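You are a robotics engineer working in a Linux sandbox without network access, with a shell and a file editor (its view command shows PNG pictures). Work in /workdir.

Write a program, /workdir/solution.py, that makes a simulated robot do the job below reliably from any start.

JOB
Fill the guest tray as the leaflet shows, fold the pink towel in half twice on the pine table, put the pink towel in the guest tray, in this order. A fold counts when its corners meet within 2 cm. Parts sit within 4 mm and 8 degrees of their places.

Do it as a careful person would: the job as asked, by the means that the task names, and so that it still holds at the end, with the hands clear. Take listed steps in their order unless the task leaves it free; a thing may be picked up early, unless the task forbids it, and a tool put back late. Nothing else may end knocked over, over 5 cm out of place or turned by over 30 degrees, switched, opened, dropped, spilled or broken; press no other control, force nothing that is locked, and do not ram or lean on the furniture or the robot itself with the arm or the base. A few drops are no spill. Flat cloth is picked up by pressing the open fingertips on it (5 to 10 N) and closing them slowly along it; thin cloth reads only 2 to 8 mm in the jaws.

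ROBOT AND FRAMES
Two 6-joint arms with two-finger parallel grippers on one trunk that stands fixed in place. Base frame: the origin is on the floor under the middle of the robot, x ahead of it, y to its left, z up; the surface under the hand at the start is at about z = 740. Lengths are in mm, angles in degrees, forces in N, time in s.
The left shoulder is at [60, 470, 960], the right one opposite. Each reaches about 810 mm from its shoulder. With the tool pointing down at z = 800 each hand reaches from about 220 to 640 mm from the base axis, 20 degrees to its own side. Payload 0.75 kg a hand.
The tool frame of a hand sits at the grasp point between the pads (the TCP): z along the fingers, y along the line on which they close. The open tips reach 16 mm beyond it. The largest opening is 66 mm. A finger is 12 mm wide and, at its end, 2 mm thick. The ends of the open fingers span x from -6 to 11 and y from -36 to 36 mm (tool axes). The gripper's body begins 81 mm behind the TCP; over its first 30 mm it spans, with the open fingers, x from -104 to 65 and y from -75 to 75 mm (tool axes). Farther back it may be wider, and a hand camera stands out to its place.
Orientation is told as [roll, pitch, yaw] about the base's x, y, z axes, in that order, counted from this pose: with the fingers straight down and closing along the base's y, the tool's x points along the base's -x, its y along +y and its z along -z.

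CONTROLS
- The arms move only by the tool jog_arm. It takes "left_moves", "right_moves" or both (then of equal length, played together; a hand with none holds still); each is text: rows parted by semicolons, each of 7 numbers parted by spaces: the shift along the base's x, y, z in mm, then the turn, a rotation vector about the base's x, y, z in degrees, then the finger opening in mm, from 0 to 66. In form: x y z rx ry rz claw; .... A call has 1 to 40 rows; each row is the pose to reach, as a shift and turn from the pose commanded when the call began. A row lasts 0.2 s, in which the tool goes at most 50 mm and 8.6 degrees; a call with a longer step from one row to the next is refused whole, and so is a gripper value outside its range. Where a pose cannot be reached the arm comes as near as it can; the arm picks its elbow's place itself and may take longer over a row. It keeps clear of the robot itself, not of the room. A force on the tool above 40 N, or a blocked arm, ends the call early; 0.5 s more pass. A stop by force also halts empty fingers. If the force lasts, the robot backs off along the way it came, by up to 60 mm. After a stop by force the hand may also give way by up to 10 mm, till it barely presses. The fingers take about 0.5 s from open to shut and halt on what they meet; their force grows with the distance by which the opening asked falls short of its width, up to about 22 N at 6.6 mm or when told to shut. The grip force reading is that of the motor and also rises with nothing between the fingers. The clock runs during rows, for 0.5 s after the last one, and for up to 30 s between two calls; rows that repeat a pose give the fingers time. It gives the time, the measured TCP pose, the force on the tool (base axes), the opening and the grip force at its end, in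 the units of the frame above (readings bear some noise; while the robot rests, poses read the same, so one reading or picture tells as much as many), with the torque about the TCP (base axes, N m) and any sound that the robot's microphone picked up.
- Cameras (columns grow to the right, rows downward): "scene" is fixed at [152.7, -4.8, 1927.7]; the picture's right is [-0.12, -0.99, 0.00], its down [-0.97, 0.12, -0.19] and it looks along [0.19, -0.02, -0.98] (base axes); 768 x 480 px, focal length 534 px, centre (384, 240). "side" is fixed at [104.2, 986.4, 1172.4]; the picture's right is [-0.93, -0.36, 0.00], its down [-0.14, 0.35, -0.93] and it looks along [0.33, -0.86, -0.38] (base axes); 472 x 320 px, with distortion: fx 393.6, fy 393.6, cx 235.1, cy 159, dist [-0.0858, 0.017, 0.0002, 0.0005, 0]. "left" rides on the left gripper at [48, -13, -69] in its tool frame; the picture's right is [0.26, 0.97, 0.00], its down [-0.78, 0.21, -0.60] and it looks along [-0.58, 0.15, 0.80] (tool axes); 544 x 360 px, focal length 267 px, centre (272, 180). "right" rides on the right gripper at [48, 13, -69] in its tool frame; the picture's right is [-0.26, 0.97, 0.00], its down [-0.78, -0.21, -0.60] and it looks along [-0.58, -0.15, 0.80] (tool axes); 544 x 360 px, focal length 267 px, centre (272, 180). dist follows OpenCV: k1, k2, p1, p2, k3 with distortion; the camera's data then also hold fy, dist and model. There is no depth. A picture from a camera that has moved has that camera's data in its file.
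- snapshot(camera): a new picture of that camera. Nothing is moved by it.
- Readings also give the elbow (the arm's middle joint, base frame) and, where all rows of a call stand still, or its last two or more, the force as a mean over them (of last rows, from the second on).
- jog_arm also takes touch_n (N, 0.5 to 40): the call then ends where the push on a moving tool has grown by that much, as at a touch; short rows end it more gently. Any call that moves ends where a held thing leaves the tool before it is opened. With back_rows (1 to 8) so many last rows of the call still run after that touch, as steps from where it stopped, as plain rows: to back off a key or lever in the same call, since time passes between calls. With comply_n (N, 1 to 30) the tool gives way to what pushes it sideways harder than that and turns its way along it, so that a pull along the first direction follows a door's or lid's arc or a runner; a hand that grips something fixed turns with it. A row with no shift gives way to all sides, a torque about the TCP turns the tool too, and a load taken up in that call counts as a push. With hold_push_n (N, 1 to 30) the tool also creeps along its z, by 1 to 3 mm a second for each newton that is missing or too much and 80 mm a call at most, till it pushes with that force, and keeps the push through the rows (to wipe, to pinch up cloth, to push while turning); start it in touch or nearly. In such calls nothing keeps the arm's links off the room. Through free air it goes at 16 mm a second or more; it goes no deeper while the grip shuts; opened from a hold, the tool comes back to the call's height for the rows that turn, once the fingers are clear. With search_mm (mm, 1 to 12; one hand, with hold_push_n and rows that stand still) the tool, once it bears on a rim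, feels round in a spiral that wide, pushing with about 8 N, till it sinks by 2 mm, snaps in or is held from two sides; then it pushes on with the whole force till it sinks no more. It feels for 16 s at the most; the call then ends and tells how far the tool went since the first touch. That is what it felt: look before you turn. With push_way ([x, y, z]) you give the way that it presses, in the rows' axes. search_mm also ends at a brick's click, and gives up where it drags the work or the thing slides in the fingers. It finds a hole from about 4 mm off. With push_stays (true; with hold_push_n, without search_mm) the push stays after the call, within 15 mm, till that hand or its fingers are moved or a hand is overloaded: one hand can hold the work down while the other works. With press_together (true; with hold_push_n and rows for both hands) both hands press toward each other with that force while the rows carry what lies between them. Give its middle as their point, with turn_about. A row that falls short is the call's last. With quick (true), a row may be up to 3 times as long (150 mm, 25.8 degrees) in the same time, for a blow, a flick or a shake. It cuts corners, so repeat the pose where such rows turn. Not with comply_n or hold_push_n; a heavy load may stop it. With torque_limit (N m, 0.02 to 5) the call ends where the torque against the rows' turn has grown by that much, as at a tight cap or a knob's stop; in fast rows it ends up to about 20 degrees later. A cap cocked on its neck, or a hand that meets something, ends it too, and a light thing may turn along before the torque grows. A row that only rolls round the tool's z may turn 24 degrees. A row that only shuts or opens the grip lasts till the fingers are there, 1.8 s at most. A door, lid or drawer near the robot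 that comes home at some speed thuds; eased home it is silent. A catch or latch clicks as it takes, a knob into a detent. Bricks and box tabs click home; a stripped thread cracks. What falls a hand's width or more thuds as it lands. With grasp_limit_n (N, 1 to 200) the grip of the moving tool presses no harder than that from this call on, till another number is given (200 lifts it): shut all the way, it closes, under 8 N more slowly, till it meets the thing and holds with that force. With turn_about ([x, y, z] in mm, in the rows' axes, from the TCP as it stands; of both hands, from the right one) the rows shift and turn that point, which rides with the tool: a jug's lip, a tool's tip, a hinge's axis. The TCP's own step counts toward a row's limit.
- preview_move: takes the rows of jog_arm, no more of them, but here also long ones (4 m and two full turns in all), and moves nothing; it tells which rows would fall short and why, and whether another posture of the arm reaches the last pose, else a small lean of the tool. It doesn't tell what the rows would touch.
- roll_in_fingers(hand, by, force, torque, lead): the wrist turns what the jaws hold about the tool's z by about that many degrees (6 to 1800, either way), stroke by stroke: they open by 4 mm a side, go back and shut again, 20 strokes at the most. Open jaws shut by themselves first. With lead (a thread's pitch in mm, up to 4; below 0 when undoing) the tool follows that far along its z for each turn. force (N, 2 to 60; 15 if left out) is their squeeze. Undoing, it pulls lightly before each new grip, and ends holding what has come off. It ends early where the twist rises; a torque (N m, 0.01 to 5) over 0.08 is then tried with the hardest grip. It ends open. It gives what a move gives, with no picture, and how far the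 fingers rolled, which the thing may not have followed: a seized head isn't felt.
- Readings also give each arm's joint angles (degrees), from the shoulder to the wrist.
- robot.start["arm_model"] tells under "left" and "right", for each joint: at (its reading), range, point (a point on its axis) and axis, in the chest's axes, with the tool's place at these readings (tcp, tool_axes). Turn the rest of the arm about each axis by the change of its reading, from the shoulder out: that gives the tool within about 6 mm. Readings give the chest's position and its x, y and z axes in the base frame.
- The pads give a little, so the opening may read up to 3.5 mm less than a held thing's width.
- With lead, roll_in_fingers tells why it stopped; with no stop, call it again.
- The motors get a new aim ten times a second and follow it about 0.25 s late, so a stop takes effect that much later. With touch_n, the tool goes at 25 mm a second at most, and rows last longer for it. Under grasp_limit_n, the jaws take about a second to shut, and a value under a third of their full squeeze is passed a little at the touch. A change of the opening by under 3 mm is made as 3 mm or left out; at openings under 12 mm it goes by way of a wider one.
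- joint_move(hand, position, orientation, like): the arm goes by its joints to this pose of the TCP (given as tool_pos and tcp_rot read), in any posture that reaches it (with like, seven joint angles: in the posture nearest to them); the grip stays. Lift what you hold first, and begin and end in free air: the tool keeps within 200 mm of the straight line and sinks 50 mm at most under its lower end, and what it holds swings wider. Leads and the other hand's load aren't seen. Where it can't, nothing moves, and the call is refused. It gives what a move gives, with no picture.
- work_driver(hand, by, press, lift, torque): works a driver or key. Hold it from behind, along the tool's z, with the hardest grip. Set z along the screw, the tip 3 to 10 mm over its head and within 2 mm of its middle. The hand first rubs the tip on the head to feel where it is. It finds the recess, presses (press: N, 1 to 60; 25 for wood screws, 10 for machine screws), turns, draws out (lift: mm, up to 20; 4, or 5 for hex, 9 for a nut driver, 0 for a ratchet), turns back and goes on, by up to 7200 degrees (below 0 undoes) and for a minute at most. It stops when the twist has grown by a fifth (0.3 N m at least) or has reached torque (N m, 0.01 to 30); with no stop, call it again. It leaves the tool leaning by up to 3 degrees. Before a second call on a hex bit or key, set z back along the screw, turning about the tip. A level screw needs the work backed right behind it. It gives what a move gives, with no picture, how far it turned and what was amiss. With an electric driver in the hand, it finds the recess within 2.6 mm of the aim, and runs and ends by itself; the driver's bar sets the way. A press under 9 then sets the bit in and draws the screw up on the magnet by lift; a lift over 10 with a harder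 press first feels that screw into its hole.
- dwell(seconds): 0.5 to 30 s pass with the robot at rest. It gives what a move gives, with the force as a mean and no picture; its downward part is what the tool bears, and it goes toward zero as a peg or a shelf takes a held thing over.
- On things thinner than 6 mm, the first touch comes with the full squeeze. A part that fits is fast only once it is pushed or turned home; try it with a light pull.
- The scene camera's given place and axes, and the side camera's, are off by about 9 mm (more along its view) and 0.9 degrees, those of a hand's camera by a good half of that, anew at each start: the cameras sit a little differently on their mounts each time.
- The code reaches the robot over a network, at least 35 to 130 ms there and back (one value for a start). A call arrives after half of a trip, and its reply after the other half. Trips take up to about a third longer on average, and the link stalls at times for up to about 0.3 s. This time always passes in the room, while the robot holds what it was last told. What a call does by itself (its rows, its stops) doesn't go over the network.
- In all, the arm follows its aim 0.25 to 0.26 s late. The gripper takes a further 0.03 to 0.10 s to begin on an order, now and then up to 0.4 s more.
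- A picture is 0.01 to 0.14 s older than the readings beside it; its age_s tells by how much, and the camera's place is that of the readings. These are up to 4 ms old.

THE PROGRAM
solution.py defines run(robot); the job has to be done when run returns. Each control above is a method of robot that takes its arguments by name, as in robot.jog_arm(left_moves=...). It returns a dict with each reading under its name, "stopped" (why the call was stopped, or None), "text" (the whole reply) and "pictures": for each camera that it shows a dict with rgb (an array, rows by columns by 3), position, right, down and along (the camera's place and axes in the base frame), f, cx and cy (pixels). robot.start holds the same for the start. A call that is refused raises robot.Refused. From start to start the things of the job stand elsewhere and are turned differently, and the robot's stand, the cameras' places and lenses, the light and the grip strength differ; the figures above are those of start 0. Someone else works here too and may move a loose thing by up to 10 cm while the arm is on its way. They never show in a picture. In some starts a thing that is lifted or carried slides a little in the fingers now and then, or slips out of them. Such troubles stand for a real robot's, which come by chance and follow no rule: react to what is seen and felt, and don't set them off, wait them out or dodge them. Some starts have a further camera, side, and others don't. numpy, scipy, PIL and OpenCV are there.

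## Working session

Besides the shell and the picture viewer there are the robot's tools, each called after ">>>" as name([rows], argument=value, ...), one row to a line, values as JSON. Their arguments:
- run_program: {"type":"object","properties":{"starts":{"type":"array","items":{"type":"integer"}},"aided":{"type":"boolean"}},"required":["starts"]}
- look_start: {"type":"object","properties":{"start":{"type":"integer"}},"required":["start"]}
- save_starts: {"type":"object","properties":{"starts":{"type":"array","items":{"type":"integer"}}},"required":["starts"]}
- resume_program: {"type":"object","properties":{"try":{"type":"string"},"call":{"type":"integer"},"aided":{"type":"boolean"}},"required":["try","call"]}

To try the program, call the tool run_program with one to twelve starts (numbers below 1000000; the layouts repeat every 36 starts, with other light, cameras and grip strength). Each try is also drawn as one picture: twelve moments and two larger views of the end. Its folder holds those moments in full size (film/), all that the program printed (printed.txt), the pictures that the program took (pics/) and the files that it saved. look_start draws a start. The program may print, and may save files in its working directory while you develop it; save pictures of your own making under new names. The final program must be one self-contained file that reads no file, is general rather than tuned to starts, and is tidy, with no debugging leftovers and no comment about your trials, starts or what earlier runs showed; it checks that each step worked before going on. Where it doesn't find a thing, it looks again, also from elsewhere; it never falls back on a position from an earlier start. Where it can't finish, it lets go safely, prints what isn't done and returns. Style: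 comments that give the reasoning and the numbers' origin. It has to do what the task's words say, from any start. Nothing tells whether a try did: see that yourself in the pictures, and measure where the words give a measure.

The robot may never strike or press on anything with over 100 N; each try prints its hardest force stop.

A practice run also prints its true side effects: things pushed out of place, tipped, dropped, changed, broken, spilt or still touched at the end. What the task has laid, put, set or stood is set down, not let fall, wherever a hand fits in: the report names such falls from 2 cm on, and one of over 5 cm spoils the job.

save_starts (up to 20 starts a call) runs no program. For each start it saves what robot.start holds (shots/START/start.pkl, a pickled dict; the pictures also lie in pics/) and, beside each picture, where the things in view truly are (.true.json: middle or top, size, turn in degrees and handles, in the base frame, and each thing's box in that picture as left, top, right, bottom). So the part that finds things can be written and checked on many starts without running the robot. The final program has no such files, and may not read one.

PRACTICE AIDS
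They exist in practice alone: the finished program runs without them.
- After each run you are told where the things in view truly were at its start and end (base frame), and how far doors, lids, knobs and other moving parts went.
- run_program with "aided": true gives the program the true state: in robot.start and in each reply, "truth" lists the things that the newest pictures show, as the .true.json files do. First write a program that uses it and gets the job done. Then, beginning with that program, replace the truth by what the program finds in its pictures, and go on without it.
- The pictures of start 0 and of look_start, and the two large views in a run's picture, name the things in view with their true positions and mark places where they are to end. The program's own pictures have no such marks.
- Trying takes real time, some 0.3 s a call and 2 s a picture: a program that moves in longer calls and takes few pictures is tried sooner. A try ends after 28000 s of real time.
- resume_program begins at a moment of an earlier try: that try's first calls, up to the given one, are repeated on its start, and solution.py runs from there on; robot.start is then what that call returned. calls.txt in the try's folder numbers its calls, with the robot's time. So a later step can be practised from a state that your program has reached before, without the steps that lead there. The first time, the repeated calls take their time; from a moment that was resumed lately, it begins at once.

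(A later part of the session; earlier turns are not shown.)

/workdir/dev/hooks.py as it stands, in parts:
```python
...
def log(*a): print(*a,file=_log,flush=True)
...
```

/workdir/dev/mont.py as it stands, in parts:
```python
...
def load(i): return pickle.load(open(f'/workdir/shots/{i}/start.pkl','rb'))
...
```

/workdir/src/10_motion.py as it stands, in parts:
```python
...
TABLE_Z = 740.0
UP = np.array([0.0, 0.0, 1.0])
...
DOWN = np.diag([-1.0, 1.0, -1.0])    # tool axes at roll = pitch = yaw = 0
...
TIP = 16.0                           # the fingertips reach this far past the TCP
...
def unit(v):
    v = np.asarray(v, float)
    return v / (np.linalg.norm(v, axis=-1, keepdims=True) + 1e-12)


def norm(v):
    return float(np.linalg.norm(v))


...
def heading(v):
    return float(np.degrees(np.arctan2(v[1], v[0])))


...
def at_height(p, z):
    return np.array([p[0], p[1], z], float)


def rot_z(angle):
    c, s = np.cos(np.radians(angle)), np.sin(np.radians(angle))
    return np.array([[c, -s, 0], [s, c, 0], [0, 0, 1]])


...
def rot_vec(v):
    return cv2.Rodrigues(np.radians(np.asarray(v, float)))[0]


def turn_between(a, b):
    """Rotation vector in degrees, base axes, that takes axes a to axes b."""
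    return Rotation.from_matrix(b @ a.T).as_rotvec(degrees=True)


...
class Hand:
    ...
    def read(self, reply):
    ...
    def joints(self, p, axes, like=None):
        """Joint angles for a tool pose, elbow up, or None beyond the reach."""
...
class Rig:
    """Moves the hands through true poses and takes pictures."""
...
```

View /workdir/view/a.png

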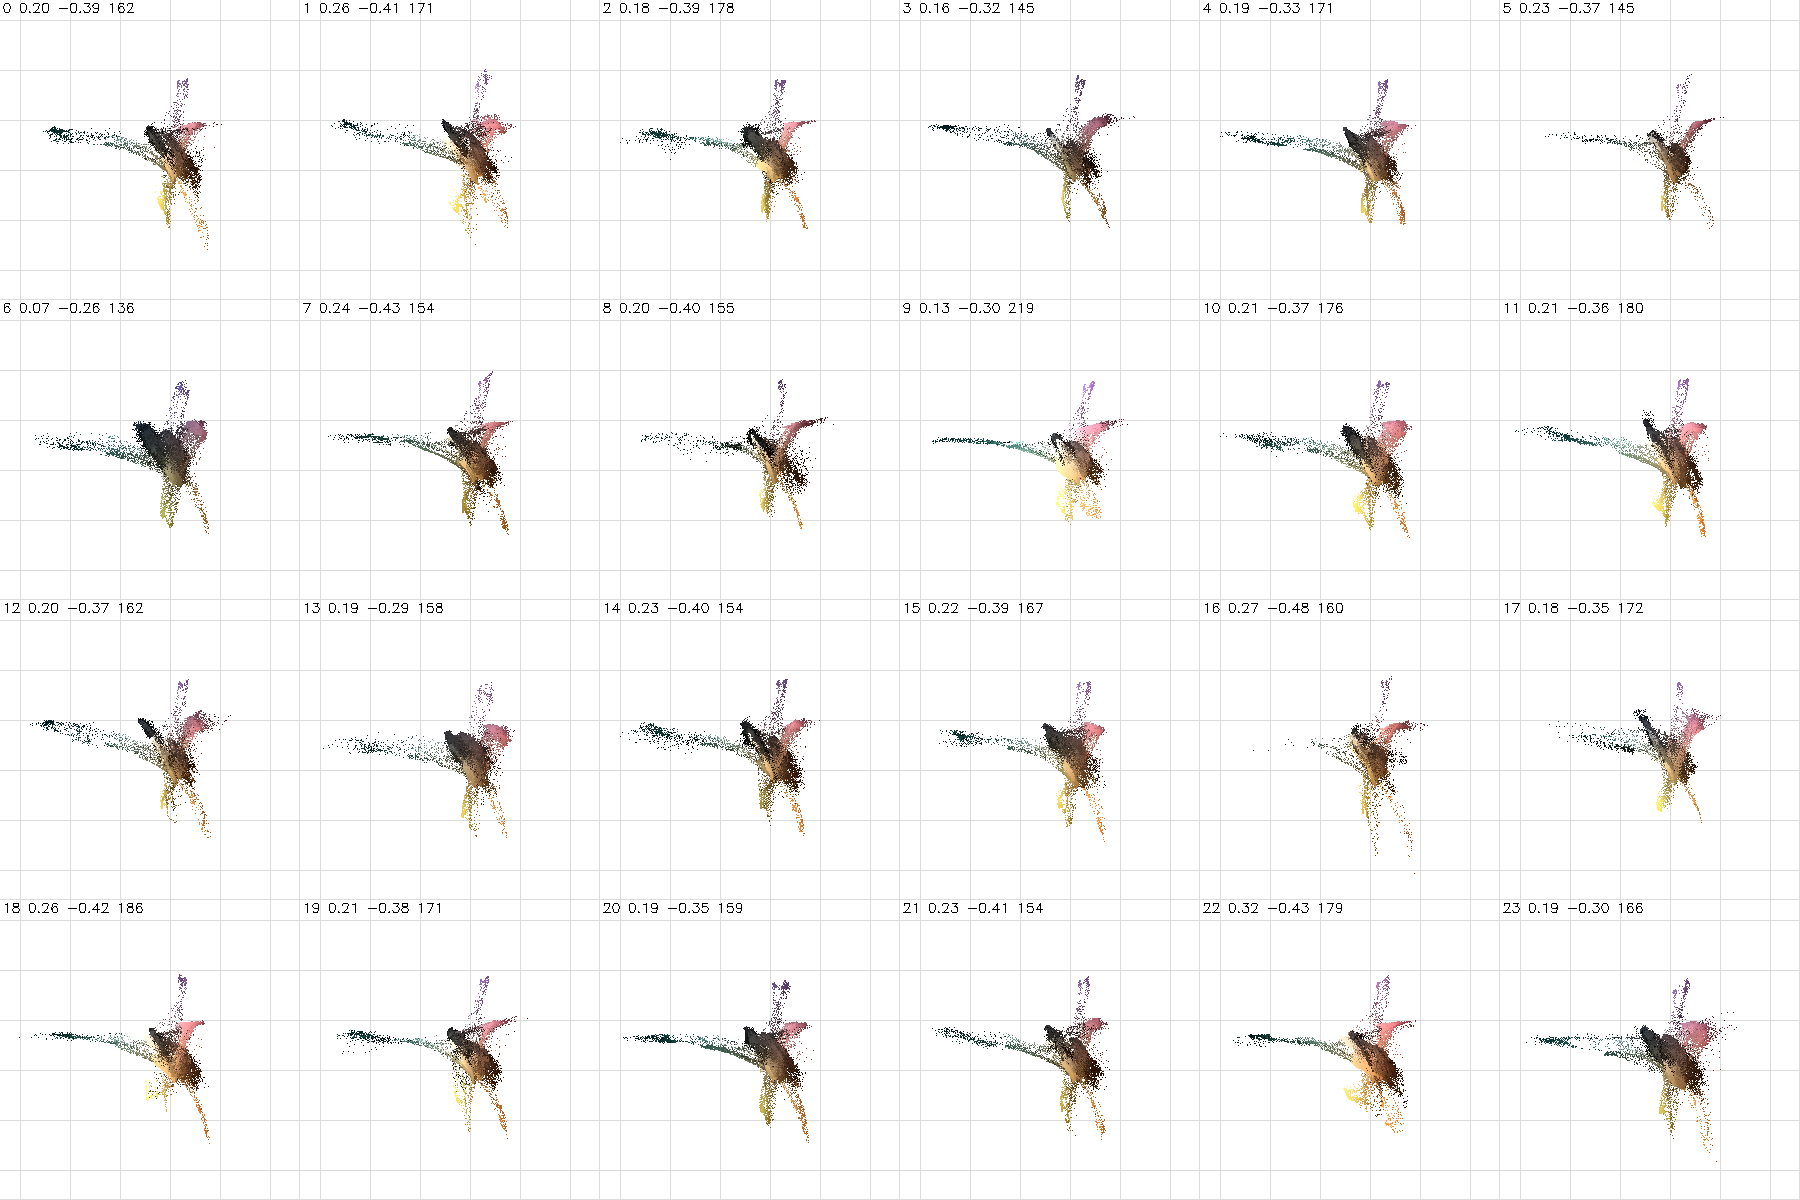

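```bash
cd /workdir && cat > src/20_shapes.py <<'E'


# --------------------------------------------------------------------------
# The things' shapes, in mm, each about the middle of its foot
# --------------------------------------------------------------------------

def ring(z, half_x, half_y=None, corner=None):
    """Points round a level circle, or round a rectangle with rounded corners."""
    half_y = half_x if half_y is None else half_y
    corner = half_x if corner is None else corner
    a = np.radians(np.arange(5.625, 360, 11.25))
    return np.stack([np.sign(np.cos(a)) * (half_x - corner) + corner * np.cos(a),
                     np.sign(np.sin(a)) * (half_y - corner) + corner * np.sin(a), np.full(len(a), z)], 1)


class Piece:
    """A convex piece of a thing, whose outline shows as an edge of `colour`.
    The points `cut` close it where the thing goes on, so no edge is sought there."""

    def __init__(self, colour, points, cut=()):
        self.colour = colour
        self.points = np.vstack([*points, *cut])
        self.cut = np.arange(len(self.points)) >= sum(map(len, points))


def bottle(colour):
    # The white label hides the colour below z = 38.
    return [Piece(colour, [ring(56, 15), ring(64, 10.5)], [ring(38, 15)]),
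            Piece(colour, [ring(78, 10.5), ring(79, 9.7)], [ring(64, 10.5)])]


def finger_pair(width):
    """The wedge-shaped last 30 mm of both fingers, in tool axes."""
    def section(side, z, back, front, thick):
        return np.array([[x, side * (width / 2 + y), z] for x in (back, front) for y in (FINGER[0], thick)])
    return [Piece("dark", [section(side, TIP, *FINGER[1:4])], [section(side, TIP - 30, *FINGER[4:7])])
            for side in (-1, 1)]


FINGER = [0, -6, 6, 2, -12, 12, 10]

# The tray's pockets: middle, then half sizes and corner radius. They are cut into a board at z = 12.
BOARD_Z, POCKET_Z, TRAY_HEIGHT = 12.0, 5.0, 24.0
TRAY_HALF = np.array([140.0, 146.0])
POCKETS = {"soap dish": ((-79.5, -95.6), (44, 29.9, 0.5)), "tumbler": ((89.5, -95.8), (28.3,)),
           "guest shampoo": ((10.5, -117.5), (16.3,)), "guest lotion": ((10.5, -74.0), (16.3,))}
TOWEL_BAY = np.array([0.0, 47.0, 5.0])

SHAPES = {
    "guest tray": [Piece("dark", [ring(z, *TRAY_HALF, 0.5) for z in (0, TRAY_HEIGHT)])]
    + [Piece("dark", [ring(BOARD_Z, *size) + [*middle, 0]]) for middle, size in POCKETS.values()],
    "soap dish": [Piece("white", [ring(20, 42, 27.5, 7), ring(19, 42.5, 28, 7.5)], [ring(10, 42.5, 28, 7.5)])],
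    "guest soap": [Piece("yellow", [ring(z, 33 - k, 20 - k, 6 - k) for z, k in ((0, 4), (1.2, 1.2), (4, 0), (20, 0), (22.8, 1.2), (24, 4))])],
    # The tumbler's lower wall mirrors the wood and is no use.
    "tumbler": [Piece("teal", [ring(87.5, 28)], [ring(65, 27.5)])],
    "guest shampoo": bottle("orange"),
    "guest lotion": bottle("purple"),
}
E
cat > src/30_vision.py <<'E'


# --------------------------------------------------------------------------
# Pictures
# --------------------------------------------------------------------------

def ramp(v, low, high):
    return np.clip((v - low) / (high - low), 0, 1)


def grown(mask, px):
    return cv2.dilate(mask.astype(np.uint8), cv2.getStructuringElement(cv2.MORPH_ELLIPSE, (2 * px + 1,) * 2)) > 0


def blobs(mask, least=1):
    """The mask's connected parts of at least so many pixels, largest first."""
    count, labels, stats, _ = cv2.connectedComponentsWithStats(mask.astype(np.uint8))
    areas = stats[1:, cv2.CC_STAT_AREA]
    return [labels == k + 1 for k in np.argsort(-areas)[:6] if areas[k] >= least]


def sample(image, uv):
    return ndimage.map_coordinates(image, [uv[..., 1], uv[..., 0]], order=1, mode="nearest")


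def compose(a, b):
    """The pose b, given in the frame a, in the frame that a is given in."""
    return a[0] + a[1] @ b[0], a[1] @ b[1]


def relative(a, b):
    """The pose b as seen from the pose a."""
    return a[1].T @ (b[0] - a[0]), a[1].T @ b[1]


def given_pose(picture):
    axes = np.array([picture["right"], picture["down"], picture["along"]], float).T
    return np.array(picture["position"], float), Rotation.from_matrix(axes).as_matrix()


class Body:
    """A camera or a thing. Its pose is kept in the base frame or, while it
    has a holder, in that hand's tool frame."""

    def __init__(self, name, pose=None, holder=None):
        self.name, self.local, self.holder = name, pose, holder
        self.pieces = SHAPES.get(name)

    def nudged(self, d):
        return self.local[0] + d[:3], rot_vec(d[3:]) @ self.local[1]

    def pose(self):
        return compose(self.holder.pose(), self.local) if self.holder else self.local

    @property
    def place(self):
        return self.pose()[0]

    @property
    def yaw(self):
        return heading(self.pose()[1][:, 0])


class View:
    """One picture. Colours are taken as log ratios and counted from the
    wood's, which cancels the camera's cast, the light and the shadows."""

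    def __init__(self, picture, camera):
        self.camera, self.hand = camera, camera.holder
        self.f = picture["f"]
        self.centre = np.array([picture["cx"], picture["cy"]]) - 0.5
        if self.hand:
            # The arm may have crept since the last reading; the picture tells where it was.
            tool = compose(given_pose(picture), relative(camera.nominal, (np.zeros(3), np.eye(3))))
            self.q = self.hand.joints(*tool, self.hand.q)
        self.rgb = picture["rgb"]
        r, g, b = cv2.split(cv2.GaussianBlur(self.rgb.astype(np.float32), (0, 0), 0.6) + 8)
        tones = np.stack([np.log(r / g), np.log(b / g), np.log((r + g + b) / 3)])
        self.size = np.array(r.shape[::-1])
        if camera.wood is None:
            camera.wood = self.wood_tones(tones)
        self.red, self.blue, self.light = tones - camera.wood[:, None, None]
        self.maps = {}

    def wood_tones(self, tones):
        """The commonest warm, light colour on the table ahead of the robot."""
        uv = np.stack(np.meshgrid(*map(np.arange, self.size)), -1)
        ground = self.hit(uv, TABLE_Z)
        ahead = (np.abs(ground[..., 0] - 580) < 300) & (np.abs(ground[..., 1]) < 550)
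        warm = ahead & (tones[0] - tones[1] > 0.2) & (tones[1] < -0.1)
        return np.median(tones[:, warm & (tones[2] > np.median(tones[2, warm]) - 0.2)], axis=1)

    def likeness(self, colour):
        """How much each pixel has of a colour, mostly from 0 to 1. The limits
        lie between the clusters that the things form in (red, blue, light)."""
        if colour not in self.maps:
            red, blue, light = self.red, self.blue, self.light
            self.maps[colour] = np.float32({
                "dark": lambda: -1.5 * np.exp(light),
                "brown": lambda: ramp(light, -0.3, -0.6) * ramp(red, -0.08, 0.02) * ramp(blue, 0.4, 0.25),
                "white": lambda: ramp(blue - red, 0.05, 0.45) * ramp(red, 0.06, -0.04) * ramp(red, -0.55, -0.35)
                * ramp(light, -0.9, -0.55),
                "yellow": lambda: ramp(blue, -0.05, -0.35) * ramp(red + 0.15 * blue, 0.08, -0.02),
                "orange": lambda: ramp(blue, -0.1, -0.5) * ramp(red + 0.15 * blue, 0.0, 0.1) * ramp(light, -1.5, -1.0),
                "teal": lambda: ramp(red, -0.2, -0.7) * ramp(blue, 0.0, 0.2),
                "purple": lambda: ramp(blue - 0.7 * np.abs(red - 0.08), 0.3, 0.7),
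                "pink": lambda: ramp(blue, 0.05, 0.3) * ramp(red, -0.05, 0.07) * ramp(blue - 0.7 * red, 0.62, 0.5)
                * ramp(light + 2 * blue, -0.5, -0.1),
                "robot": lambda: (light < -0.7) & (red < 0.03) & (red > -0.45) & (blue > 0.1) & (blue < 0.6),
                "wood": lambda: (np.abs(red) < 0.12) & (np.abs(blue - 0.02) < 0.16) & (light > -0.7),
            }[colour]())
        return self.maps[colour]

    def carrier(self, d=0.0):
        return self.hand.tool(self.q + self.hand.zero + d) if self.hand else (np.zeros(3), np.eye(3))

    def pose(self):
        return compose(self.carrier(), self.camera.local)

    def pixels(self, points):
        """Where points given in the camera's own frame appear."""
        return points[..., :2] / np.maximum(points[..., 2:], 1.0) * self.f + self.centre

    def project(self, points):
        eye, axes = self.pose()
        return self.pixels((np.asarray(points) - eye) @ axes)

    def hit(self, uv, z):
        """Where the rays through these pixels come down to the height z."""
        eye, axes = self.pose()
        flat = (np.asarray(uv, float) - self.centre) / self.f
        rays = np.concatenate([flat, np.ones_like(flat[..., :1])], -1) @ axes.T
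        return eye + rays * (z - eye[2]) / np.minimum(rays[..., 2:], -1e-3)

    def within(self, uv, margin=3):
        return ((uv > margin) & (uv < self.size - 1 - margin)).all(-1)

    def outline(self, pieces, pose):
        """Points along the outlines of a thing at this pose in the camera's
        frame: in the thing's frame, with their outward normals in the picture."""
        hulls, points, normals = [], [], []
        for piece in pieces:
            seen = piece.points @ pose[1].T + pose[0]
            if seen[:, 2].min() < 8:
                hulls.append(None)
                continue
            uv = self.pixels(seen)
            order = cv2.convexHull(uv.astype(np.float32), returnPoints=False)[:, 0]
            hulls.append(uv[order].astype(np.float32))
            a, b = order, np.roll(order, -1)
            keep = ~(piece.cut[a] & piece.cut[b])
            a, b = a[keep], b[keep]
            lengths = np.linalg.norm(uv[b] - uv[a], axis=1)
            ends = np.cumsum(lengths)
            along = np.arange(0.5, ends[-1], np.clip(ends[-1] / 70, 1.5, 7))
            k = np.searchsorted(ends, along)
            t = (1 - (ends[k] - along) / lengths[k])[:, None]
            points.append(piece.points[a[k]] * (1 - t) + piece.points[b[k]] * t)
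            normals.append(unit(uv[b[k]] - uv[a[k]])[:, ::-1] * [1, -1])
        if not points:
            return np.zeros((0, 3)), np.zeros((0, 2))
        points, normals = np.vstack(points), np.vstack(normals)
        if len(pieces) == len(POCKETS) + 1:
            # The tray's walls hide the edges of its pockets from a low eye.
            eye = -pose[1].T @ pose[0]
            rim = points + (eye - points) * (TRAY_HEIGHT - BOARD_Z) / (eye[2] - BOARD_Z)
            shown = (np.abs(points[:, 2] - BOARD_Z) > 0.01) | (np.abs(rim[:, :2] - [0, -95.5]) < [131.5, 42]).all(1)
        else:
            outside = self.pixels(points @ pose[1].T + pose[0]) + normals
            shown = np.array([all(hull is None or cv2.pointPolygonTest(hull, tuple(p), False) < 0 for hull in hulls)
                              for p in outside])
        return points[shown], normals[shown]


# --------------------------------------------------------------------------
# What the robot believes: its own errors and the things' poses
# --------------------------------------------------------------------------

# Spreads (three shifts in mm, three turns in degrees) of a thing that has just been found or put down.
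STANDING = (25, 25, 0.3, 0.2, 0.2, 12)
# The share of each joint's error that changes with the posture, in degrees, and the way it takes to change.
SAG, SAG_WAY = 0.15, 200.0


class World:
    """A Kalman filter over the joints' offsets, the cameras' mounts and the
    things' poses. Each outline that is fitted to a picture improves them all,
    so the arms' errors of several degrees are learnt as the work goes on."""

    def __init__(self, rig):
        self.rig = rig
        start = rig.robot.start["pictures"]
        self.cameras = {"scene": Body("scene", given_pose(start["scene"]))}
        for hand in rig.hands:
            self.cameras[hand.name] = Body(hand.name, relative(hand.tool(hand.q), given_pose(start[hand.name])), hand)
        self.things = {name: Body(name) for name in SHAPES}
        self.fingers = {hand: Body("fingers", (np.zeros(3), np.eye(3)), hand) for hand in rig.hands}
        blocks = [*self.cameras.values(), *self.things.values(), *self.fingers.values(),
                  *itertools.product(rig.hands, ("offset", "sag"))]
        self.block = {key: slice(6 * k, 6 * k + 6) for k, key in enumerate(blocks)}
        self.cov = np.zeros((6 * len(blocks),) * 2)
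        # The errors' sizes are those that the robot's description gives.
        for camera in self.cameras.values():
            camera.nominal, camera.wood = camera.local, None
            self.doubt(camera, (3, 3, 3, 0.5, 0.5, 0.5) if camera.holder else (9, 9, 14, 0.8, 0.8, 0.8))
        for hand in rig.hands:
            self.doubt((hand, "offset"), (0.6, 0.6, 0.8, 2, 2, 2))
            self.doubt((hand, "sag"), (SAG,) * 6)
        self.sag = {hand: np.zeros(6) for hand in rig.hands}
        self.last_seen_from = {hand: hand.place for hand in rig.hands}

    def doubt(self, key, spread):
        """Forget what was known about a block, but for its mean."""
        k = self.block[key]
        self.cov[k], self.cov[:, k] = 0, 0
        self.cov[k, k] = np.diag(np.square(spread))

    def look(self, name):
        return self.take_in(name, self.rig.robot.snapshot(camera=name)["pictures"][name])

    def take_in(self, name, picture):
        view = View(picture, self.cameras[name])
        hand = view.hand
        if hand:
            place = view.carrier()[0]
            kept = 0.98 * np.exp(-norm(place - self.last_seen_from[hand]) / SAG_WAY)
            self.last_seen_from[hand] = place
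            k = self.block[hand, "sag"]
            self.cov[k] *= kept
            self.cov[:, k] *= kept
            self.cov[k, k] += (1 - kept ** 2) * SAG ** 2 * np.eye(6)
            hand.zero = hand.zero - (1 - kept) * self.sag[hand]
            self.sag[hand] = kept * self.sag[hand]
            self.fingers[hand].pieces = finger_pair(hand.width)
        return view

    def seen_pose(self, view, thing, d=None):
        """A thing's pose in the camera's frame, with the belief changed by d."""
        d = np.zeros(len(self.cov)) if d is None else d
        eye, pose = view.camera.nudged(d[self.block[view.camera]]), thing.nudged(d[self.block[thing]])
        if thing.holder is not view.hand:
            if view.hand:
                eye = compose(view.carrier(d[self.block[view.hand, "offset"]] + d[self.block[view.hand, "sag"]]), eye)
            if thing.holder:
                pose = compose(thing.holder.pose(), pose)
        return relative(eye, pose)

    def hidden(self, view, thing):
        """The pixels where the robot or another thing may cover this one."""
        cover = np.zeros(view.size[::-1], np.uint8)
        if thing.name != "fingers":
            cover |= cv2.morphologyEx(np.uint8(view.likeness("robot")), cv2.MORPH_OPEN, np.ones((3, 3)))
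        if thing.name == "guest tray":
            cover |= view.likeness("pink") > 0.5
        depth = norm(self.seen_pose(view, thing)[0])
        for other in [*self.things.values(), self.fingers.get(view.hand)]:
            if other is None or other is thing or other.local is None or other.name == "guest tray":
                continue
            p, axes = self.seen_pose(view, other)
            if thing.name == "guest tray" or other.holder or norm(p) < depth:
                solids = [piece.points for piece in other.pieces]
                if other.name != "fingers":
                    solids = [np.vstack(solids + [solids[0] * [1, 1, 0]])]
                for points in solids:
                    seen = points @ axes.T + p
                    if seen[:, 2].min() > 8:
                        cv2.fillConvexPoly(cover, cv2.convexHull(np.int32(view.pixels(seen).round())), 1)
        return grown(cover, 4 if view.hand else 2)

    def match(self, view, thing, span):
        """Slide the thing's outline over the picture by up to `span` pixels.
        Returns the best contrast across it, and that shift."""
        pose = self.seen_pose(view, thing)
        points, normals = view.outline(thing.pieces, pose)
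        uv = view.pixels(points @ pose[1].T + pose[0])
        shown = view.within(uv)
        if shown.sum() < 10:
            return 0.0, np.zeros(2)
        uv, normals = uv[shown], normals[shown]
        image, best = view.likeness(thing.pieces[0].colour), np.zeros(2)
        for step, reach in ((max(1.0, span / 12), span), (0.5, max(1.0, span / 12))):
            line = np.arange(-reach, reach + 0.01, step)
            shifts = best + np.stack(np.meshgrid(line, line), -1).reshape(-1, 2)
            at, across = uv + shifts[:, None], normals * max(1.5, step)
            scores = np.clip(sample(image, at - across) - sample(image, at + across), -0.5, 0.7).mean(1)
            best = shifts[scores.argmax()]
        return scores.max(), best

    def fit(self, view, thing, share=0.55):
        """Fit the thing's outline to the picture's edges. Only if `share` of
        what should show of it does, and the change is plausible, is the belief
        updated. Returns whether it was."""
        keys = [view.camera, thing] + ([(view.hand, "offset"), (view.hand, "sag")] if view.hand else [])
        free = np.concatenate([np.arange(len(self.cov))[self.block[key]] for key in keys])
        free = free[np.diag(self.cov)[free] > 0]
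        prior = self.cov[np.ix_(free, free)]
        image, hidden = view.likeness(thing.pieces[0].colour), self.hidden(view, thing)
        d = np.zeros(len(self.cov))
        for round_, reach in enumerate((7, 5, 4, 3, 2.5, 2.5)):
            pose = self.seen_pose(view, thing, d)
            points, normals = view.outline(thing.pieces, pose)
            seen = points @ pose[1].T + pose[0]
            uv = view.pixels(seen)
            shown = view.within(uv)
            if shown.sum() < 12:
                return False
            points, normals, seen, uv = points[shown], normals[shown], seen[shown], uv[shown]
            slopes = []
            for k in free:
                p, axes = self.seen_pose(view, thing, d + 0.01 * (np.arange(len(d)) == k))
                slopes.append(((view.pixels(points @ axes.T + p) - uv) * normals).sum(1) / 0.01)
            slopes = np.array(slopes).T
            shift = np.zeros(2)
            if round_ == 0:
                spread = np.sqrt(np.einsum("ij,jk,ik->i", slopes, prior, slopes).max())
                shift = self.match(view, thing, np.clip(3 * spread, 3, 48))[1]
            offsets, found = nearest_edges(image, uv + shift, normals, reach if view.hand else 0.6 * reach)
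            offsets += normals @ shift
            column, row = np.clip(uv + shift, 0, view.size - 1).round().astype(int).T
            shown = ~hidden[row, column] & view.within(uv + shift)
            found &= shown
            if found.sum() < 12:
                return False
            # An edge is good to 0.4 px and a shape to 0.2 mm; neighbours err alike, so 20 count at most.
            noise = np.hypot(0.4, 0.2 * view.f / seen[:, 2])
            misfit = offsets - normals @ shift
            for _ in range(3):
                weights = found / (1 + (misfit / (noise * reach / 2)) ** 2) / noise ** 2 / max(1, found.sum() / 20)
                information = slopes.T @ (weights[:, None] * slopes)
                step = np.linalg.solve(information + np.linalg.inv(prior),
                                       slopes.T @ (weights * (offsets + slopes @ d[free])))
                misfit = offsets - slopes @ (step - d[free])
            d[free] = step
        good = found & (np.abs(misfit) < 2.5 * noise)
        pull = np.linalg.solve(prior, d[free])
        self.last = dict(uv=uv, normals=normals, offsets=offsets, good=good, shown=shown, chi=pull @ d[free], misfit=misfit, points=points)
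        if good.sum() < max(12, share * shown.sum()) or pull @ d[free] > 45:
            return False
        link = self.cov[:, free].copy()
        self.cov -= link @ np.linalg.solve(np.eye(len(free)) + information @ prior, information) @ link.T
        self.cov = (self.cov + self.cov.T) / 2
        self.correct(link @ pull)
        return True

    def correct(self, d):
        for key, k in self.block.items():
            if not isinstance(key, Body):
                hand, kind = key
                hand.zero = hand.zero + d[k]
                if kind == "sag":
                    self.sag[hand] = self.sag[hand] + d[k]
            elif key.local is not None:
                key.local = key.nudged(d[k])

    def find(self, view, thing, near=None):
        """Look for a thing anywhere on the table, or within 160 mm of `near`:
        try its outline at each patch of its colour. Returns whether it is there."""
        tray = thing.name == "guest tray"
        top = max(piece.points[:, 2].max() for piece in thing.pieces)
        yaws = range(-30, 31, 3) if tray else range(0, 180, 10) if top < 30 else [0]
        before, trials = (thing.local, thing.holder, self.cov.copy()), []
        thing.holder = None
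        for blob in blobs(view.likeness("brown" if tray else thing.pieces[0].colour) > 0.5, 2000 if tray else 15):
            place = at_height(view.hit(np.argwhere(blob).mean(0)[::-1], TABLE_Z + 0.8 * top), TABLE_Z)
            if not (150 < place[0] < 900 and abs(place[1]) < 800) or near is not None and norm(place - near) > 160:
                continue
            for yaw in yaws:
                thing.local = (place, rot_z(yaw))
                score, shift = self.match(view, thing, np.clip(0.5 * np.sqrt(blob.sum()), 4, 40))
                head = view.project(place + top * UP)
                trials.append((score, at_height(view.hit(head + shift, TABLE_Z + top), TABLE_Z), yaw))
        for score, place, yaw in sorted(trials, key=lambda trial: -trial[0])[:2]:
            thing.local = (place, rot_z(yaw))
            self.doubt(thing, STANDING)
            if score > 0.2 and self.fit(view, thing):
                return True
        thing.local, thing.holder, self.cov = before
        return False


def nearest_edges(image, uv, normals, reach):
    """Along each normal, the offset of the steepest fall within `reach`
    pixels, to a fraction of a pixel, and whether there is a clear one."""
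    line = np.arange(-reach - 1, reach + 1.01, 0.5)
    profile = sample(image, uv[:, None] + line[:, None] * normals[:, None])
    fall, line = profile[:, :-3] - profile[:, 3:], (line[:-3] + line[3:]) / 2
    rows = np.arange(len(uv))
    k = np.clip((fall * np.exp(-0.5 * (line / reach) ** 2)).argmax(1), 1, len(line) - 2)
    for _ in range(2):
        k = np.clip(k + (fall[rows, k + 1] > fall[rows, k]) - (fall[rows, k - 1] > fall[rows, k]), 1, len(line) - 2)
    a, b, c = (fall[rows, k + i] for i in (-1, 0, 1))
    offsets = line[k] + 0.5 * np.clip((a - c) / (2 * np.minimum(a - 2 * b + c, -1e-6)), -1, 1)
    return offsets, (b > 0.08) & (b >= a) & (b >= c)
E
cat > dev/off.py <<'E'
# offline helpers: exec this
import glob,pickle,json,sys,types,time
exec(''.join(open(f).read() for f in sorted(glob.glob('/workdir/src/*.py'))))
np.set_printoptions(linewidth=220,suppress=True,precision=2)
def world(s):
    st=pickle.load(open(f'/workdir/shots/{s%36}/start.pkl','rb')); rig=Rig(types.SimpleNamespace(start=st)); return World(rig),st
def true(s):
    return {t['name']:t for c in('left','right','scene') for t in json.load(open(f'/workdir/shots/{s}/pics/000_{c}.true.json'))['things'] if 'top' not in t}
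def draw(view,L,im=None,k=2):
    if im is None: im=cv2.resize(view.rgb,None,fx=k,fy=k,interpolation=cv2.INTER_CUBIC)
    for u,g,s in zip(L['uv'],L['good'],L['shown']):
        cv2.circle(im,tuple(np.int32((u+.5)*k*4-2)),4,(0,255,0) if g else (255,0,0) if s else (0,0,255),-1,cv2.LINE_AA,2)
    return im
def save(f,ims,cols):
    H=max(i.shape[0] for i in ims);W=max(i.shape[1] for i in ims); M=np.zeros(((len(ims)+cols-1)//cols*H,cols*W,3),np.uint8)
    for k,i in enumerate(ims): M[k//cols*H:k//cols*H+i.shape[0],k%cols*W:k%cols*W+i.shape[1]]=i
    cv2.imwrite(f,M[...,::-1])
E
cat > dev/t4.py <<'E'
exec(open('dev/off.py').read())
W,st=world(22); D=pickle.load(open('runs/009_start22/log.pkl','rb')); ims=[]
for d in [d for d in D if d['tag']=='finger'][::1]:
    h=getattr(W.rig,d['cam']); h.q=d['q']; h.width=d['width']; v=W.take_in(d['cam'],d['pic']); t=W.fingers[h]
    pose=W.seen_pose(v,t); P,N=v.outline(t.pieces,pose); uv=v.pixels(P@pose[1].T+pose[0]); im=v.rgb.copy()
    for u,n in zip(uv,N): cv2.line(im,tuple(np.int32(u)),tuple(np.int32(u+3*n)),(0,255,0))
    ims.append(im); print(h.width,np.abs(v.q-d['q']).max())
save('view/a.png',ims[:2]+ims[4:8],2)
E
python3 dev/t4.py
```

```text
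65.9 0.10572002415163695
65.9 0.07487534974266197
52.0 0.0527974256461019
52.0 0.06597978668229132
38.1 0.07072409991344841
38.1 0.09418821334007532
24.0 0.08336496400902771
24.0 0.06577461522454886
9.9 0.07836990479145811
9.9 0.052325522007921954
```

View /workdir/view/a.png

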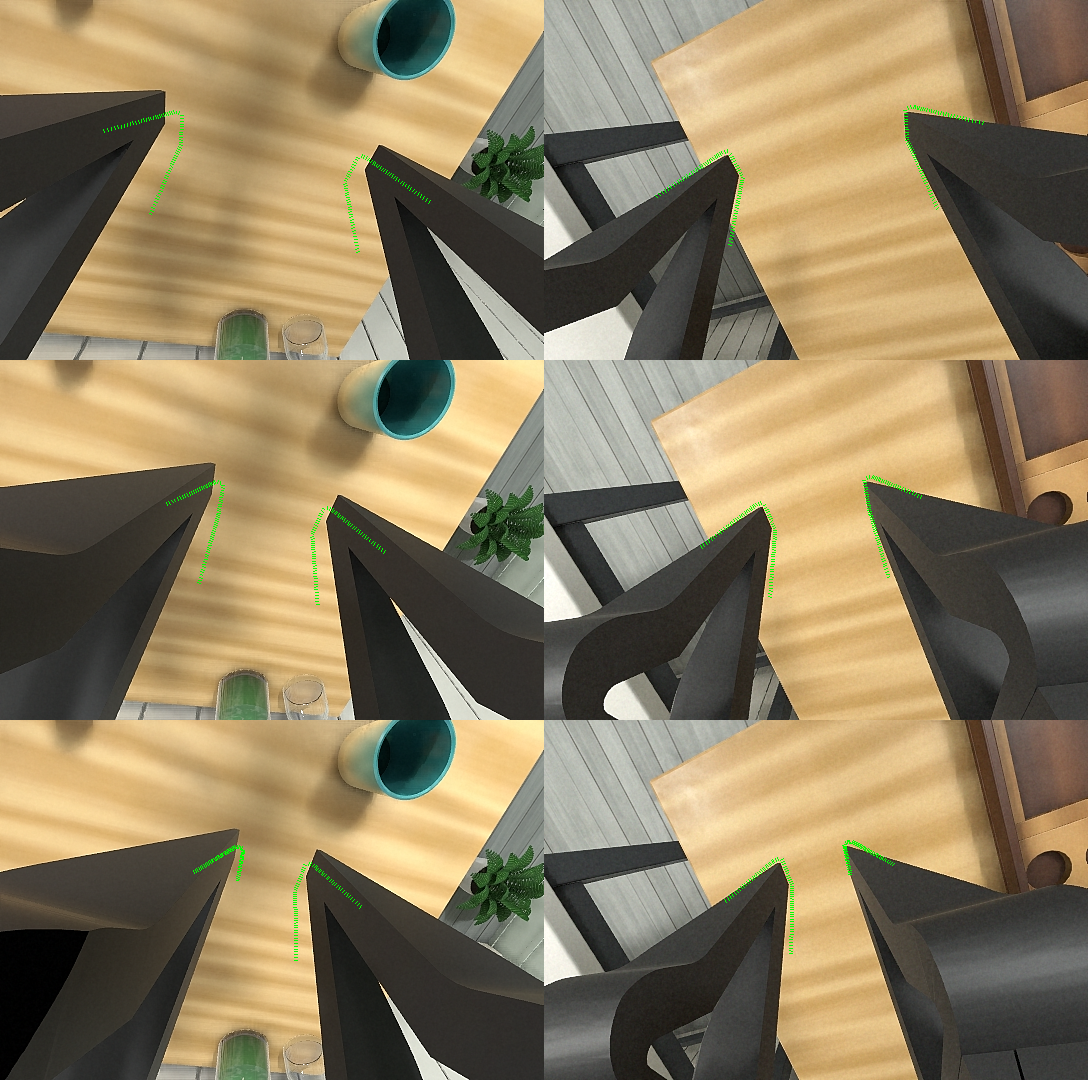

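```bash
cd /workdir && cat > dev/t5.py <<'E'
exec(open('dev/off.py').read())
for s in range(0,36,2):
    W,st=world(s)
    print(s,*[(c,W.cameras[c].nominal[0],W.cameras[c].nominal[1][:,2],round(st['pictures'][c]['f']),st['pictures'][c]['rgb'].shape[:2]) for c in('left','right')])
ims=[]
for s in range(12):
    W,st=world(s); v=W.take_in('left',st['pictures']['left']); t=W.fingers[W.rig.left]
    pose=W.seen_pose(v,t); P,N=v.outline(t.pieces,pose); uv=v.pixels(P@pose[1].T+pose[0]); im=v.rgb.copy()
    for u,n in zip(uv,N): cv2.line(im,tuple(np.int32(u)),tuple(np.int32(u+3*n)),(0,255,0))
    ims.append(im)
save('view/a.png',ims,3)
E
python3 dev/t5.py
```

```text
0 ('left', array([ 47.13, -12.32, -69.2 ]), array([-0.58,  0.15,  0.8 ]), 267, (360, 544)) ('right', array([ 48.09,  12.93, -70.25]), array([-0.58, -0.15,  0.8 ]), 267, (360, 544))
2 ('left', array([ 48.58, -12.12, -68.85]), array([-0.58,  0.15,  0.8 ]), 267, (360, 544)) ('right', array([ 48.09,  12.55, -70.12]), array([-0.58, -0.15,  0.8 ]), 267, (360, 544))
4 ('left', array([ 48.53, -12.58, -69.12]), array([-0.58,  0.15,  0.8 ]), 267, (360, 544)) ('right', array([ 47.57,  12.55, -69.91]), array([-0.58, -0.15,  0.8 ]), 267, (360, 544))
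6 ('left', array([ 47.11, -13.9 , -69.29]), array([-0.58,  0.15,  0.8 ]), 267, (360, 544)) ('right', array([ 47.29,  12.92, -70.25]), array([-0.58, -0.15,  0.8 ]), 267, (360, 544))
8 ('left', array([ 48.28, -12.08, -69.29]), array([-0.58,  0.15,  0.8 ]), 267, (360, 544)) ('right', array([ 47.77,  12.15, -70.  ]), array([-0.58, -0.15,  0.8 ]), 267, (360, 544))
10 ('left', array([ 47.28, -13.82, -69.46]), array([-0.58,  0.15,  0.8 ]), 267, (360, 544)) ('right', array([ 47.49,  13.02, -70.25]), array([-0.58, -0.15,  0.8 ]), 267, (360, 544))
12 ('left', array([ 48.91, -13.14, -69.54]), array([-0.58,  0.15,  0.8 ]), 267, (360, 544)) ('right', array([ 47.11,  12.63, -69.97]), array([-0.58, -0.15,  0.8 ]), 267, (360, 544))
14 ('left', array([ 48.63, -12.98, -69.62]), array([-0.58,  0.15,  0.8 ]), 267, (360, 544)) ('right', array([ 47.27,  12.65, -70.01]), array([-0.58, -0.15,  0.8 ]), 267, (360, 544))
16 ('left', array([ 48.13, -12.3 , -69.4 ]), array([-0.58,  0.15,  0.8 ]), 267, (360, 544)) ('right', array([ 47.79,  12.43, -70.04]), array([-0.57, -0.15,  0.8 ]), 267, (360, 544))
18 ('left', array([ 47.18, -11.9 , -69.18]), array([-0.58,  0.15,  0.8 ]), 267, (360, 544)) ('right', array([ 48.19,  12.55, -69.92]), array([-0.58, -0.15,  0.8 ]), 267, (360, 544))
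20 ('left', array([ 46.61, -12.62, -69.58]), array([-0.58,  0.15,  0.8 ]), 267, (360, 544)) ('right', array([ 47.94,  13.25, -69.99]), array([-0.58, -0.15,  0.8 ]), 267, (360, 544))
22 ('left', array([ 48.99, -12.54, -69.43]), array([-0.58,  0.15,  0.8 ]), 267, (360, 544)) ('right', array([ 47.59,  12.24, -70.32]), array([-0.58, -0.15,  0.8 ]), 267, (360, 544))
24 ('left', array([ 46.89, -11.76, -69.52]), array([-0.58,  0.15,  0.8 ]), 267, (360, 544)) ('right', array([ 47.94,  12.71, -70.33]), array([-0.58, -0.15,  0.8 ]), 267, (360, 544))
26 ('left', array([ 47.21, -12.14, -69.56]), array([-0.58,  0.16,  0.8 ]), 267, (360, 544)) ('right', array([ 48.09,  12.51, -70.06]), array([-0.58, -0.15,  0.8 ]), 267, (360, 544))
28 ('left', array([ 47.7 , -13.28, -69.38]), array([-0.58,  0.15,  0.8 ]), 267, (360, 544)) ('right', array([ 47.37,  13.05, -69.82]), array([-0.58, -0.15,  0.8 ]), 267, (360, 544))
30 ('left', array([ 47.21, -13.04, -69.36]), array([-0.58,  0.15,  0.8 ]), 267, (360, 544)) ('right', array([ 47.86,  13.03, -69.83]), array([-0.58, -0.15,  0.8 ]), 267, (360, 544))
32 ('left', array([ 46.91, -13.3 , -69.39]), array([-0.58,  0.15,  0.8 ]), 267, (360, 544)) ('right', array([ 47.86,  12.81, -70.05]), array([-0.58, -0.15,  0.8 ]), 267, (360, 544))
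34 ('left', array([ 47.26, -13.92, -69.45]), array([-0.58,  0.15,  0.8 ]), 267, (360, 544)) ('right', array([ 47.67,  13.  , -70.16]), array([-0.58, -0.15,  0.8 ]), 267, (360, 544))
```

View /workdir/view/a.png

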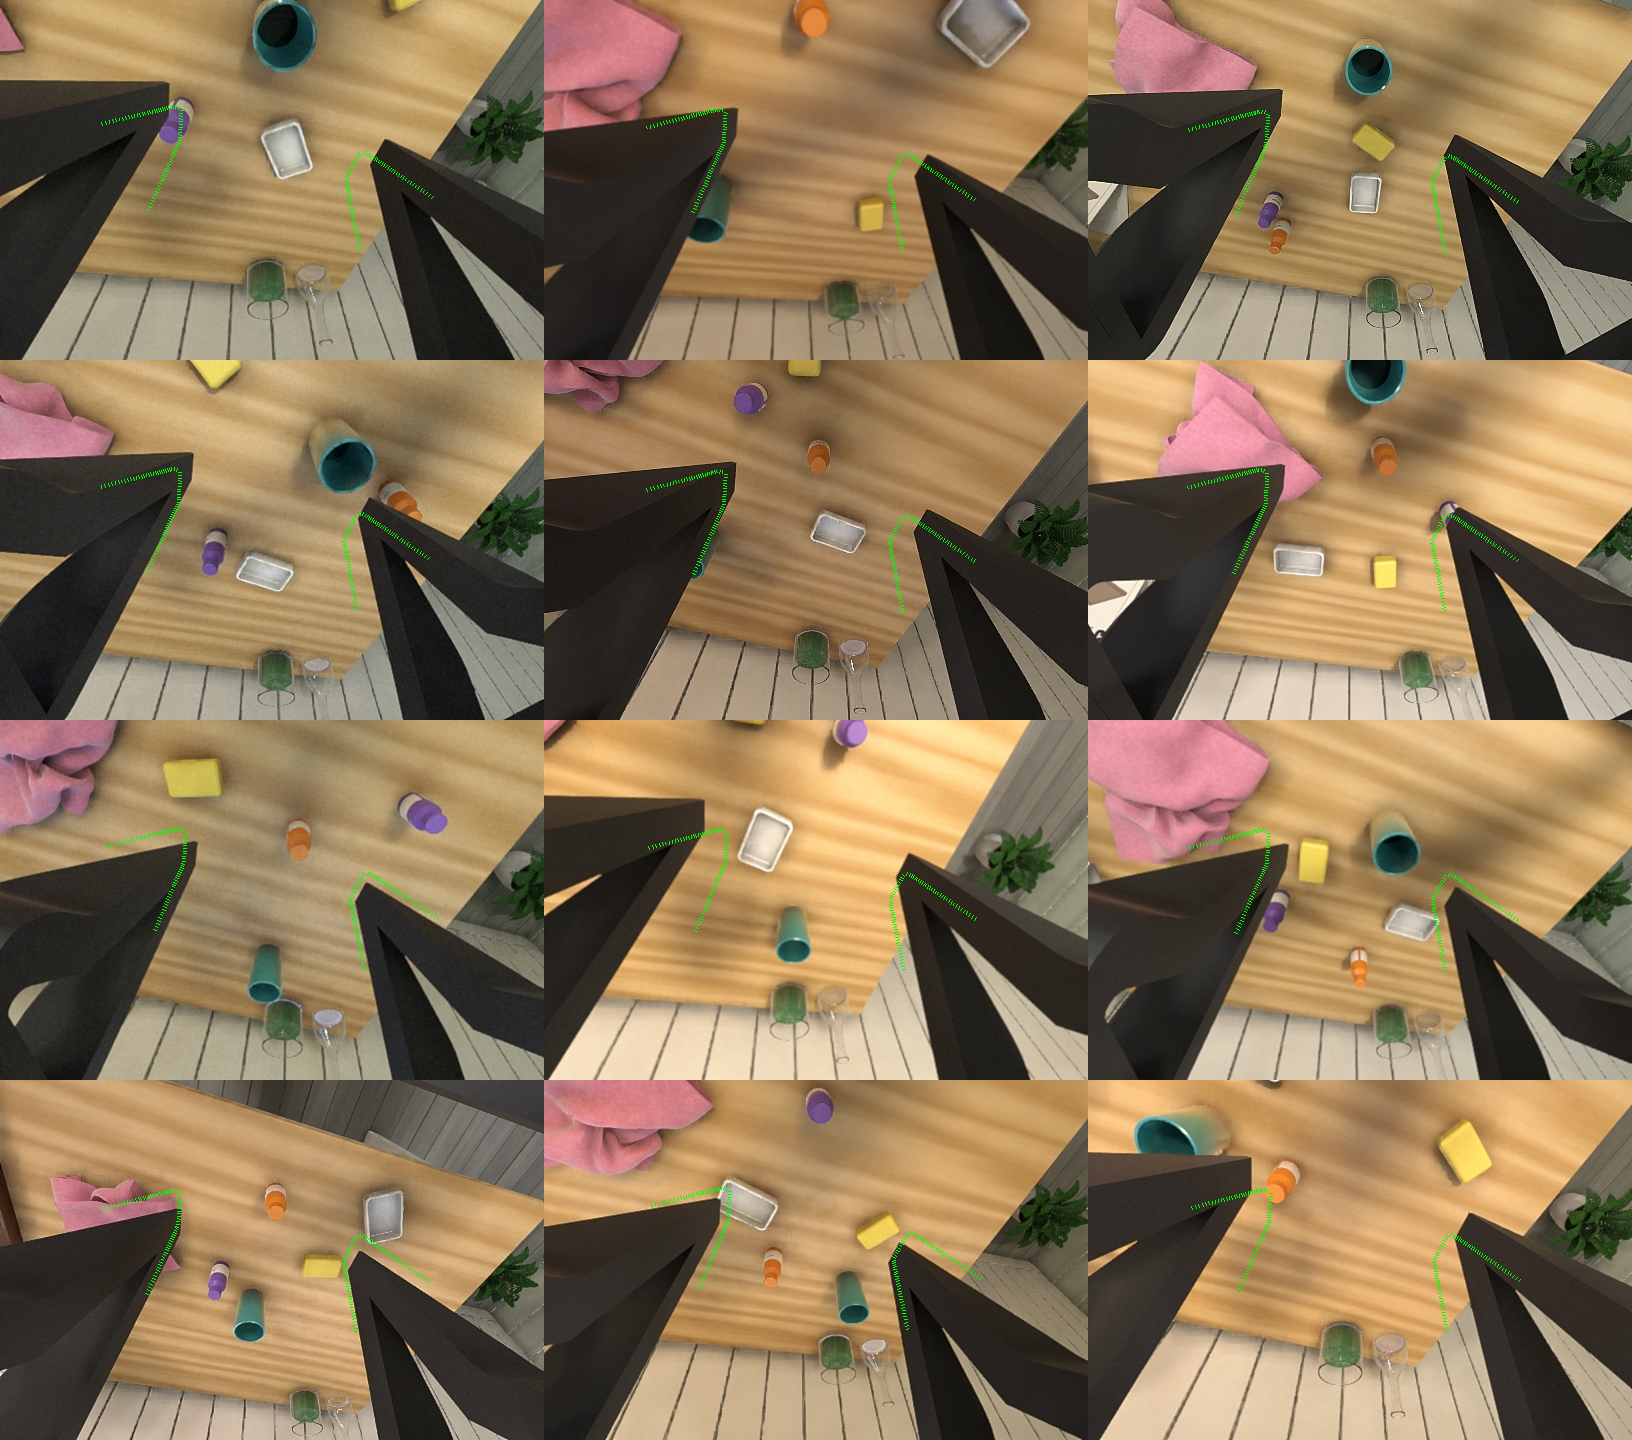

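```bash
cd /workdir && cat > dev/t6.py <<'E'
exec(open('dev/off.py').read())
for s in (0,7):
    W,st=world(s); D=pickle.load(open(f'runs/004_start{s}/log.pkl','rb'))
    print(W.cameras['right'].nominal[0], st['right_tool_pos'],st['right_tcp_rot'],st['right_joint angles'],st['pictures']['right']['position'],st['pictures']['right']['along'])
    for d in D[:14]:
        c=d['cam']
        if c not in('left','right'): continue
        r=d['last']; axes=Rotation.from_euler("xyz", r[c + "_tcp_rot"], degrees=True).as_matrix() @ DOWN
        h=getattr(W.rig,c); q=np.delete(r[c+'_joint angles'],2)
        m=relative((np.array(r[c+'_tool_pos']),axes),given_pose(d['reply']['pictures'][c])); m2=relative(h.tool(q),given_pose(d['reply']['pictures'][c]))
        print(c,m[0],turn_between(W.cameras[c].nominal[1],m[1]),'|',m2[0],turn_between(W.cameras[c].nominal[1],m2[1]))
E
python3 dev/t6.py
```

```text
[ 48.09  12.93 -70.25] [288.4, -28.0, 1019.5] [-0.7, 0.5, 0.1] [62.6, 30.1, 0.0, 54.2, 0.1, 96.6, 62.5] [ 240.9  -14.3 1090. ] [ 0.57 -0.16 -0.8 ]
right [ 48.69  12.41 -70.13] [-0.    0.09  0.01] | [ 49.1   12.72 -69.89] [-0.05 -0.    0.04]
right [ 48.24  12.85 -69.78] [-0.17  0.06  0.06] | [ 48.16  12.   -69.36] [-0.06 -0.1   0.05]
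right [ 48.17  12.64 -69.86] [ 0.01  0.09 -0.21] | [ 48.53  12.91 -69.39] [ 0.07  0.14 -0.15]
right [ 48.35  12.6  -70.1 ] [-0.14 -0.05  0.02] | [ 48.05  12.21 -69.94] [-0.14 -0.15  0.03]
right [ 47.84  12.79 -69.82] [-0.15  0.04 -0.09] | [ 47.91  12.27 -69.78] [-0.17  0.02 -0.03]
right [ 47.75  13.01 -70.06] [-0.1   0.06  0.02] | [ 48.22  13.51 -69.83] [-0.11  0.03  0.  ]
right [ 47.7   12.97 -69.83] [-0.18  0.01  0.19] | [ 48.2   13.08 -69.73] [-0.2   0.02  0.17]
right [ 47.78  14.04 -69.78] [ 0.12 -0.01 -0.28] | [ 48.22  13.6  -69.82] [ 0.12 -0.11 -0.26]
right [ 47.96  12.67 -69.69] [-0.07  0.19 -0.12] | [ 48.52  12.82 -69.82] [-0.05  0.13 -0.  ]
right [ 47.89  12.95 -69.59] [ 0.    0.   -0.03] | [ 48.04  13.31 -69.61] [ 0.04 -0.04 -0.05]
right [ 48.25  12.73 -69.76] [0.   0.01 0.16] | [ 48.51  12.25 -69.36] [ 0.04 -0.06  0.18]
right [ 47.99  12.73 -70.21] [-0.    0.07 -0.12] | [ 48.37  12.77 -70.22] [-0.02 -0.06 -0.12]
right [ 47.63  13.29 -69.25] [0.01 0.08 0.06] | [ 48.31  12.85 -69.34] [-0.02 -0.05  0.13]
right [ 48.08  12.69 -70.31] [-0.1   0.02 -0.08] | [ 48.64  12.71 -70.05] [-0.05 -0.08 -0.15]
[ 47.49  12.7  -70.07] [353.6, 2.5, 951.4] [-0.8, 0.5, 0.1] [58.1, 47.5, 0.0, 36.3, 0.0, 97.2, 58.0] [ 306.7   16.1 1021.7] [ 0.57 -0.16 -0.8 ]
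right [ 47.93  12.04 -69.75] [ 0.05 -0.04  0.05] | [ 47.99  11.98 -69.34] [ 0.01 -0.09  0.14]
right [ 47.62  11.73 -69.89] [-0.05 -0.01 -0.04] | [ 48.01  11.98 -69.73] [-0.06  0.01  0.07]
right [ 47.19  12.58 -70.35] [ 0.04  0.11 -0.  ] | [ 47.61  12.51 -69.98] [0.07 0.04 0.05]
right [ 47.38  13.2  -69.95] [-0.05  0.18  0.1 ] | [ 47.49  12.8  -70.22] [-0.06  0.1   0.07]
right [ 47.67  12.8  -69.83] [0.04 0.18 0.07] | [ 47.42  12.45 -69.53] [0.03 0.08 0.13]
right [ 47.57  12.5  -70.02] [ 0.   -0.03 -0.04] | [ 48.15  12.54 -70.05] [ 0.02 -0.14  0.02]
right [ 47.67  12.7  -69.64] [ 0.15  0.04 -0.05] | [ 48.3   12.66 -69.88] [ 0.18 -0.13  0.03]
right [ 47.6   13.26 -70.06] [-0.01 -0.01  0.1 ] | [ 47.54  12.54 -70.06] [-0.08 -0.02  0.11]
right [ 47.23  12.46 -69.88] [ 0.07  0.02 -0.01] | [ 47.72  12.3  -69.63] [ 0.02 -0.01  0.01]
right [ 47.74  12.35 -69.84] [ 0.01 -0.    0.05] | [ 48.14  12.52 -69.41] [ 0.02 -0.03  0.12]
right [ 47.67  12.92 -69.86] [0.01 0.14 0.13] | [ 47.64  12.44 -69.25] [0.1  0.09 0.18]
right [ 47.67  13.2  -70.22] [0.08 0.27 0.08] | [ 46.94  12.85 -70.39] [0.03 0.15 0.11]
right [ 47.65  12.6  -70.06] [0.02 0.04 0.05] | [ 47.79  11.94 -69.64] [0.08 0.01 0.09]
right [ 47.52  12.3  -69.96] [ 0.09 -0.08  0.05] | [ 48.11  12.13 -69.48] [ 0.06 -0.06  0.1 ]
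```

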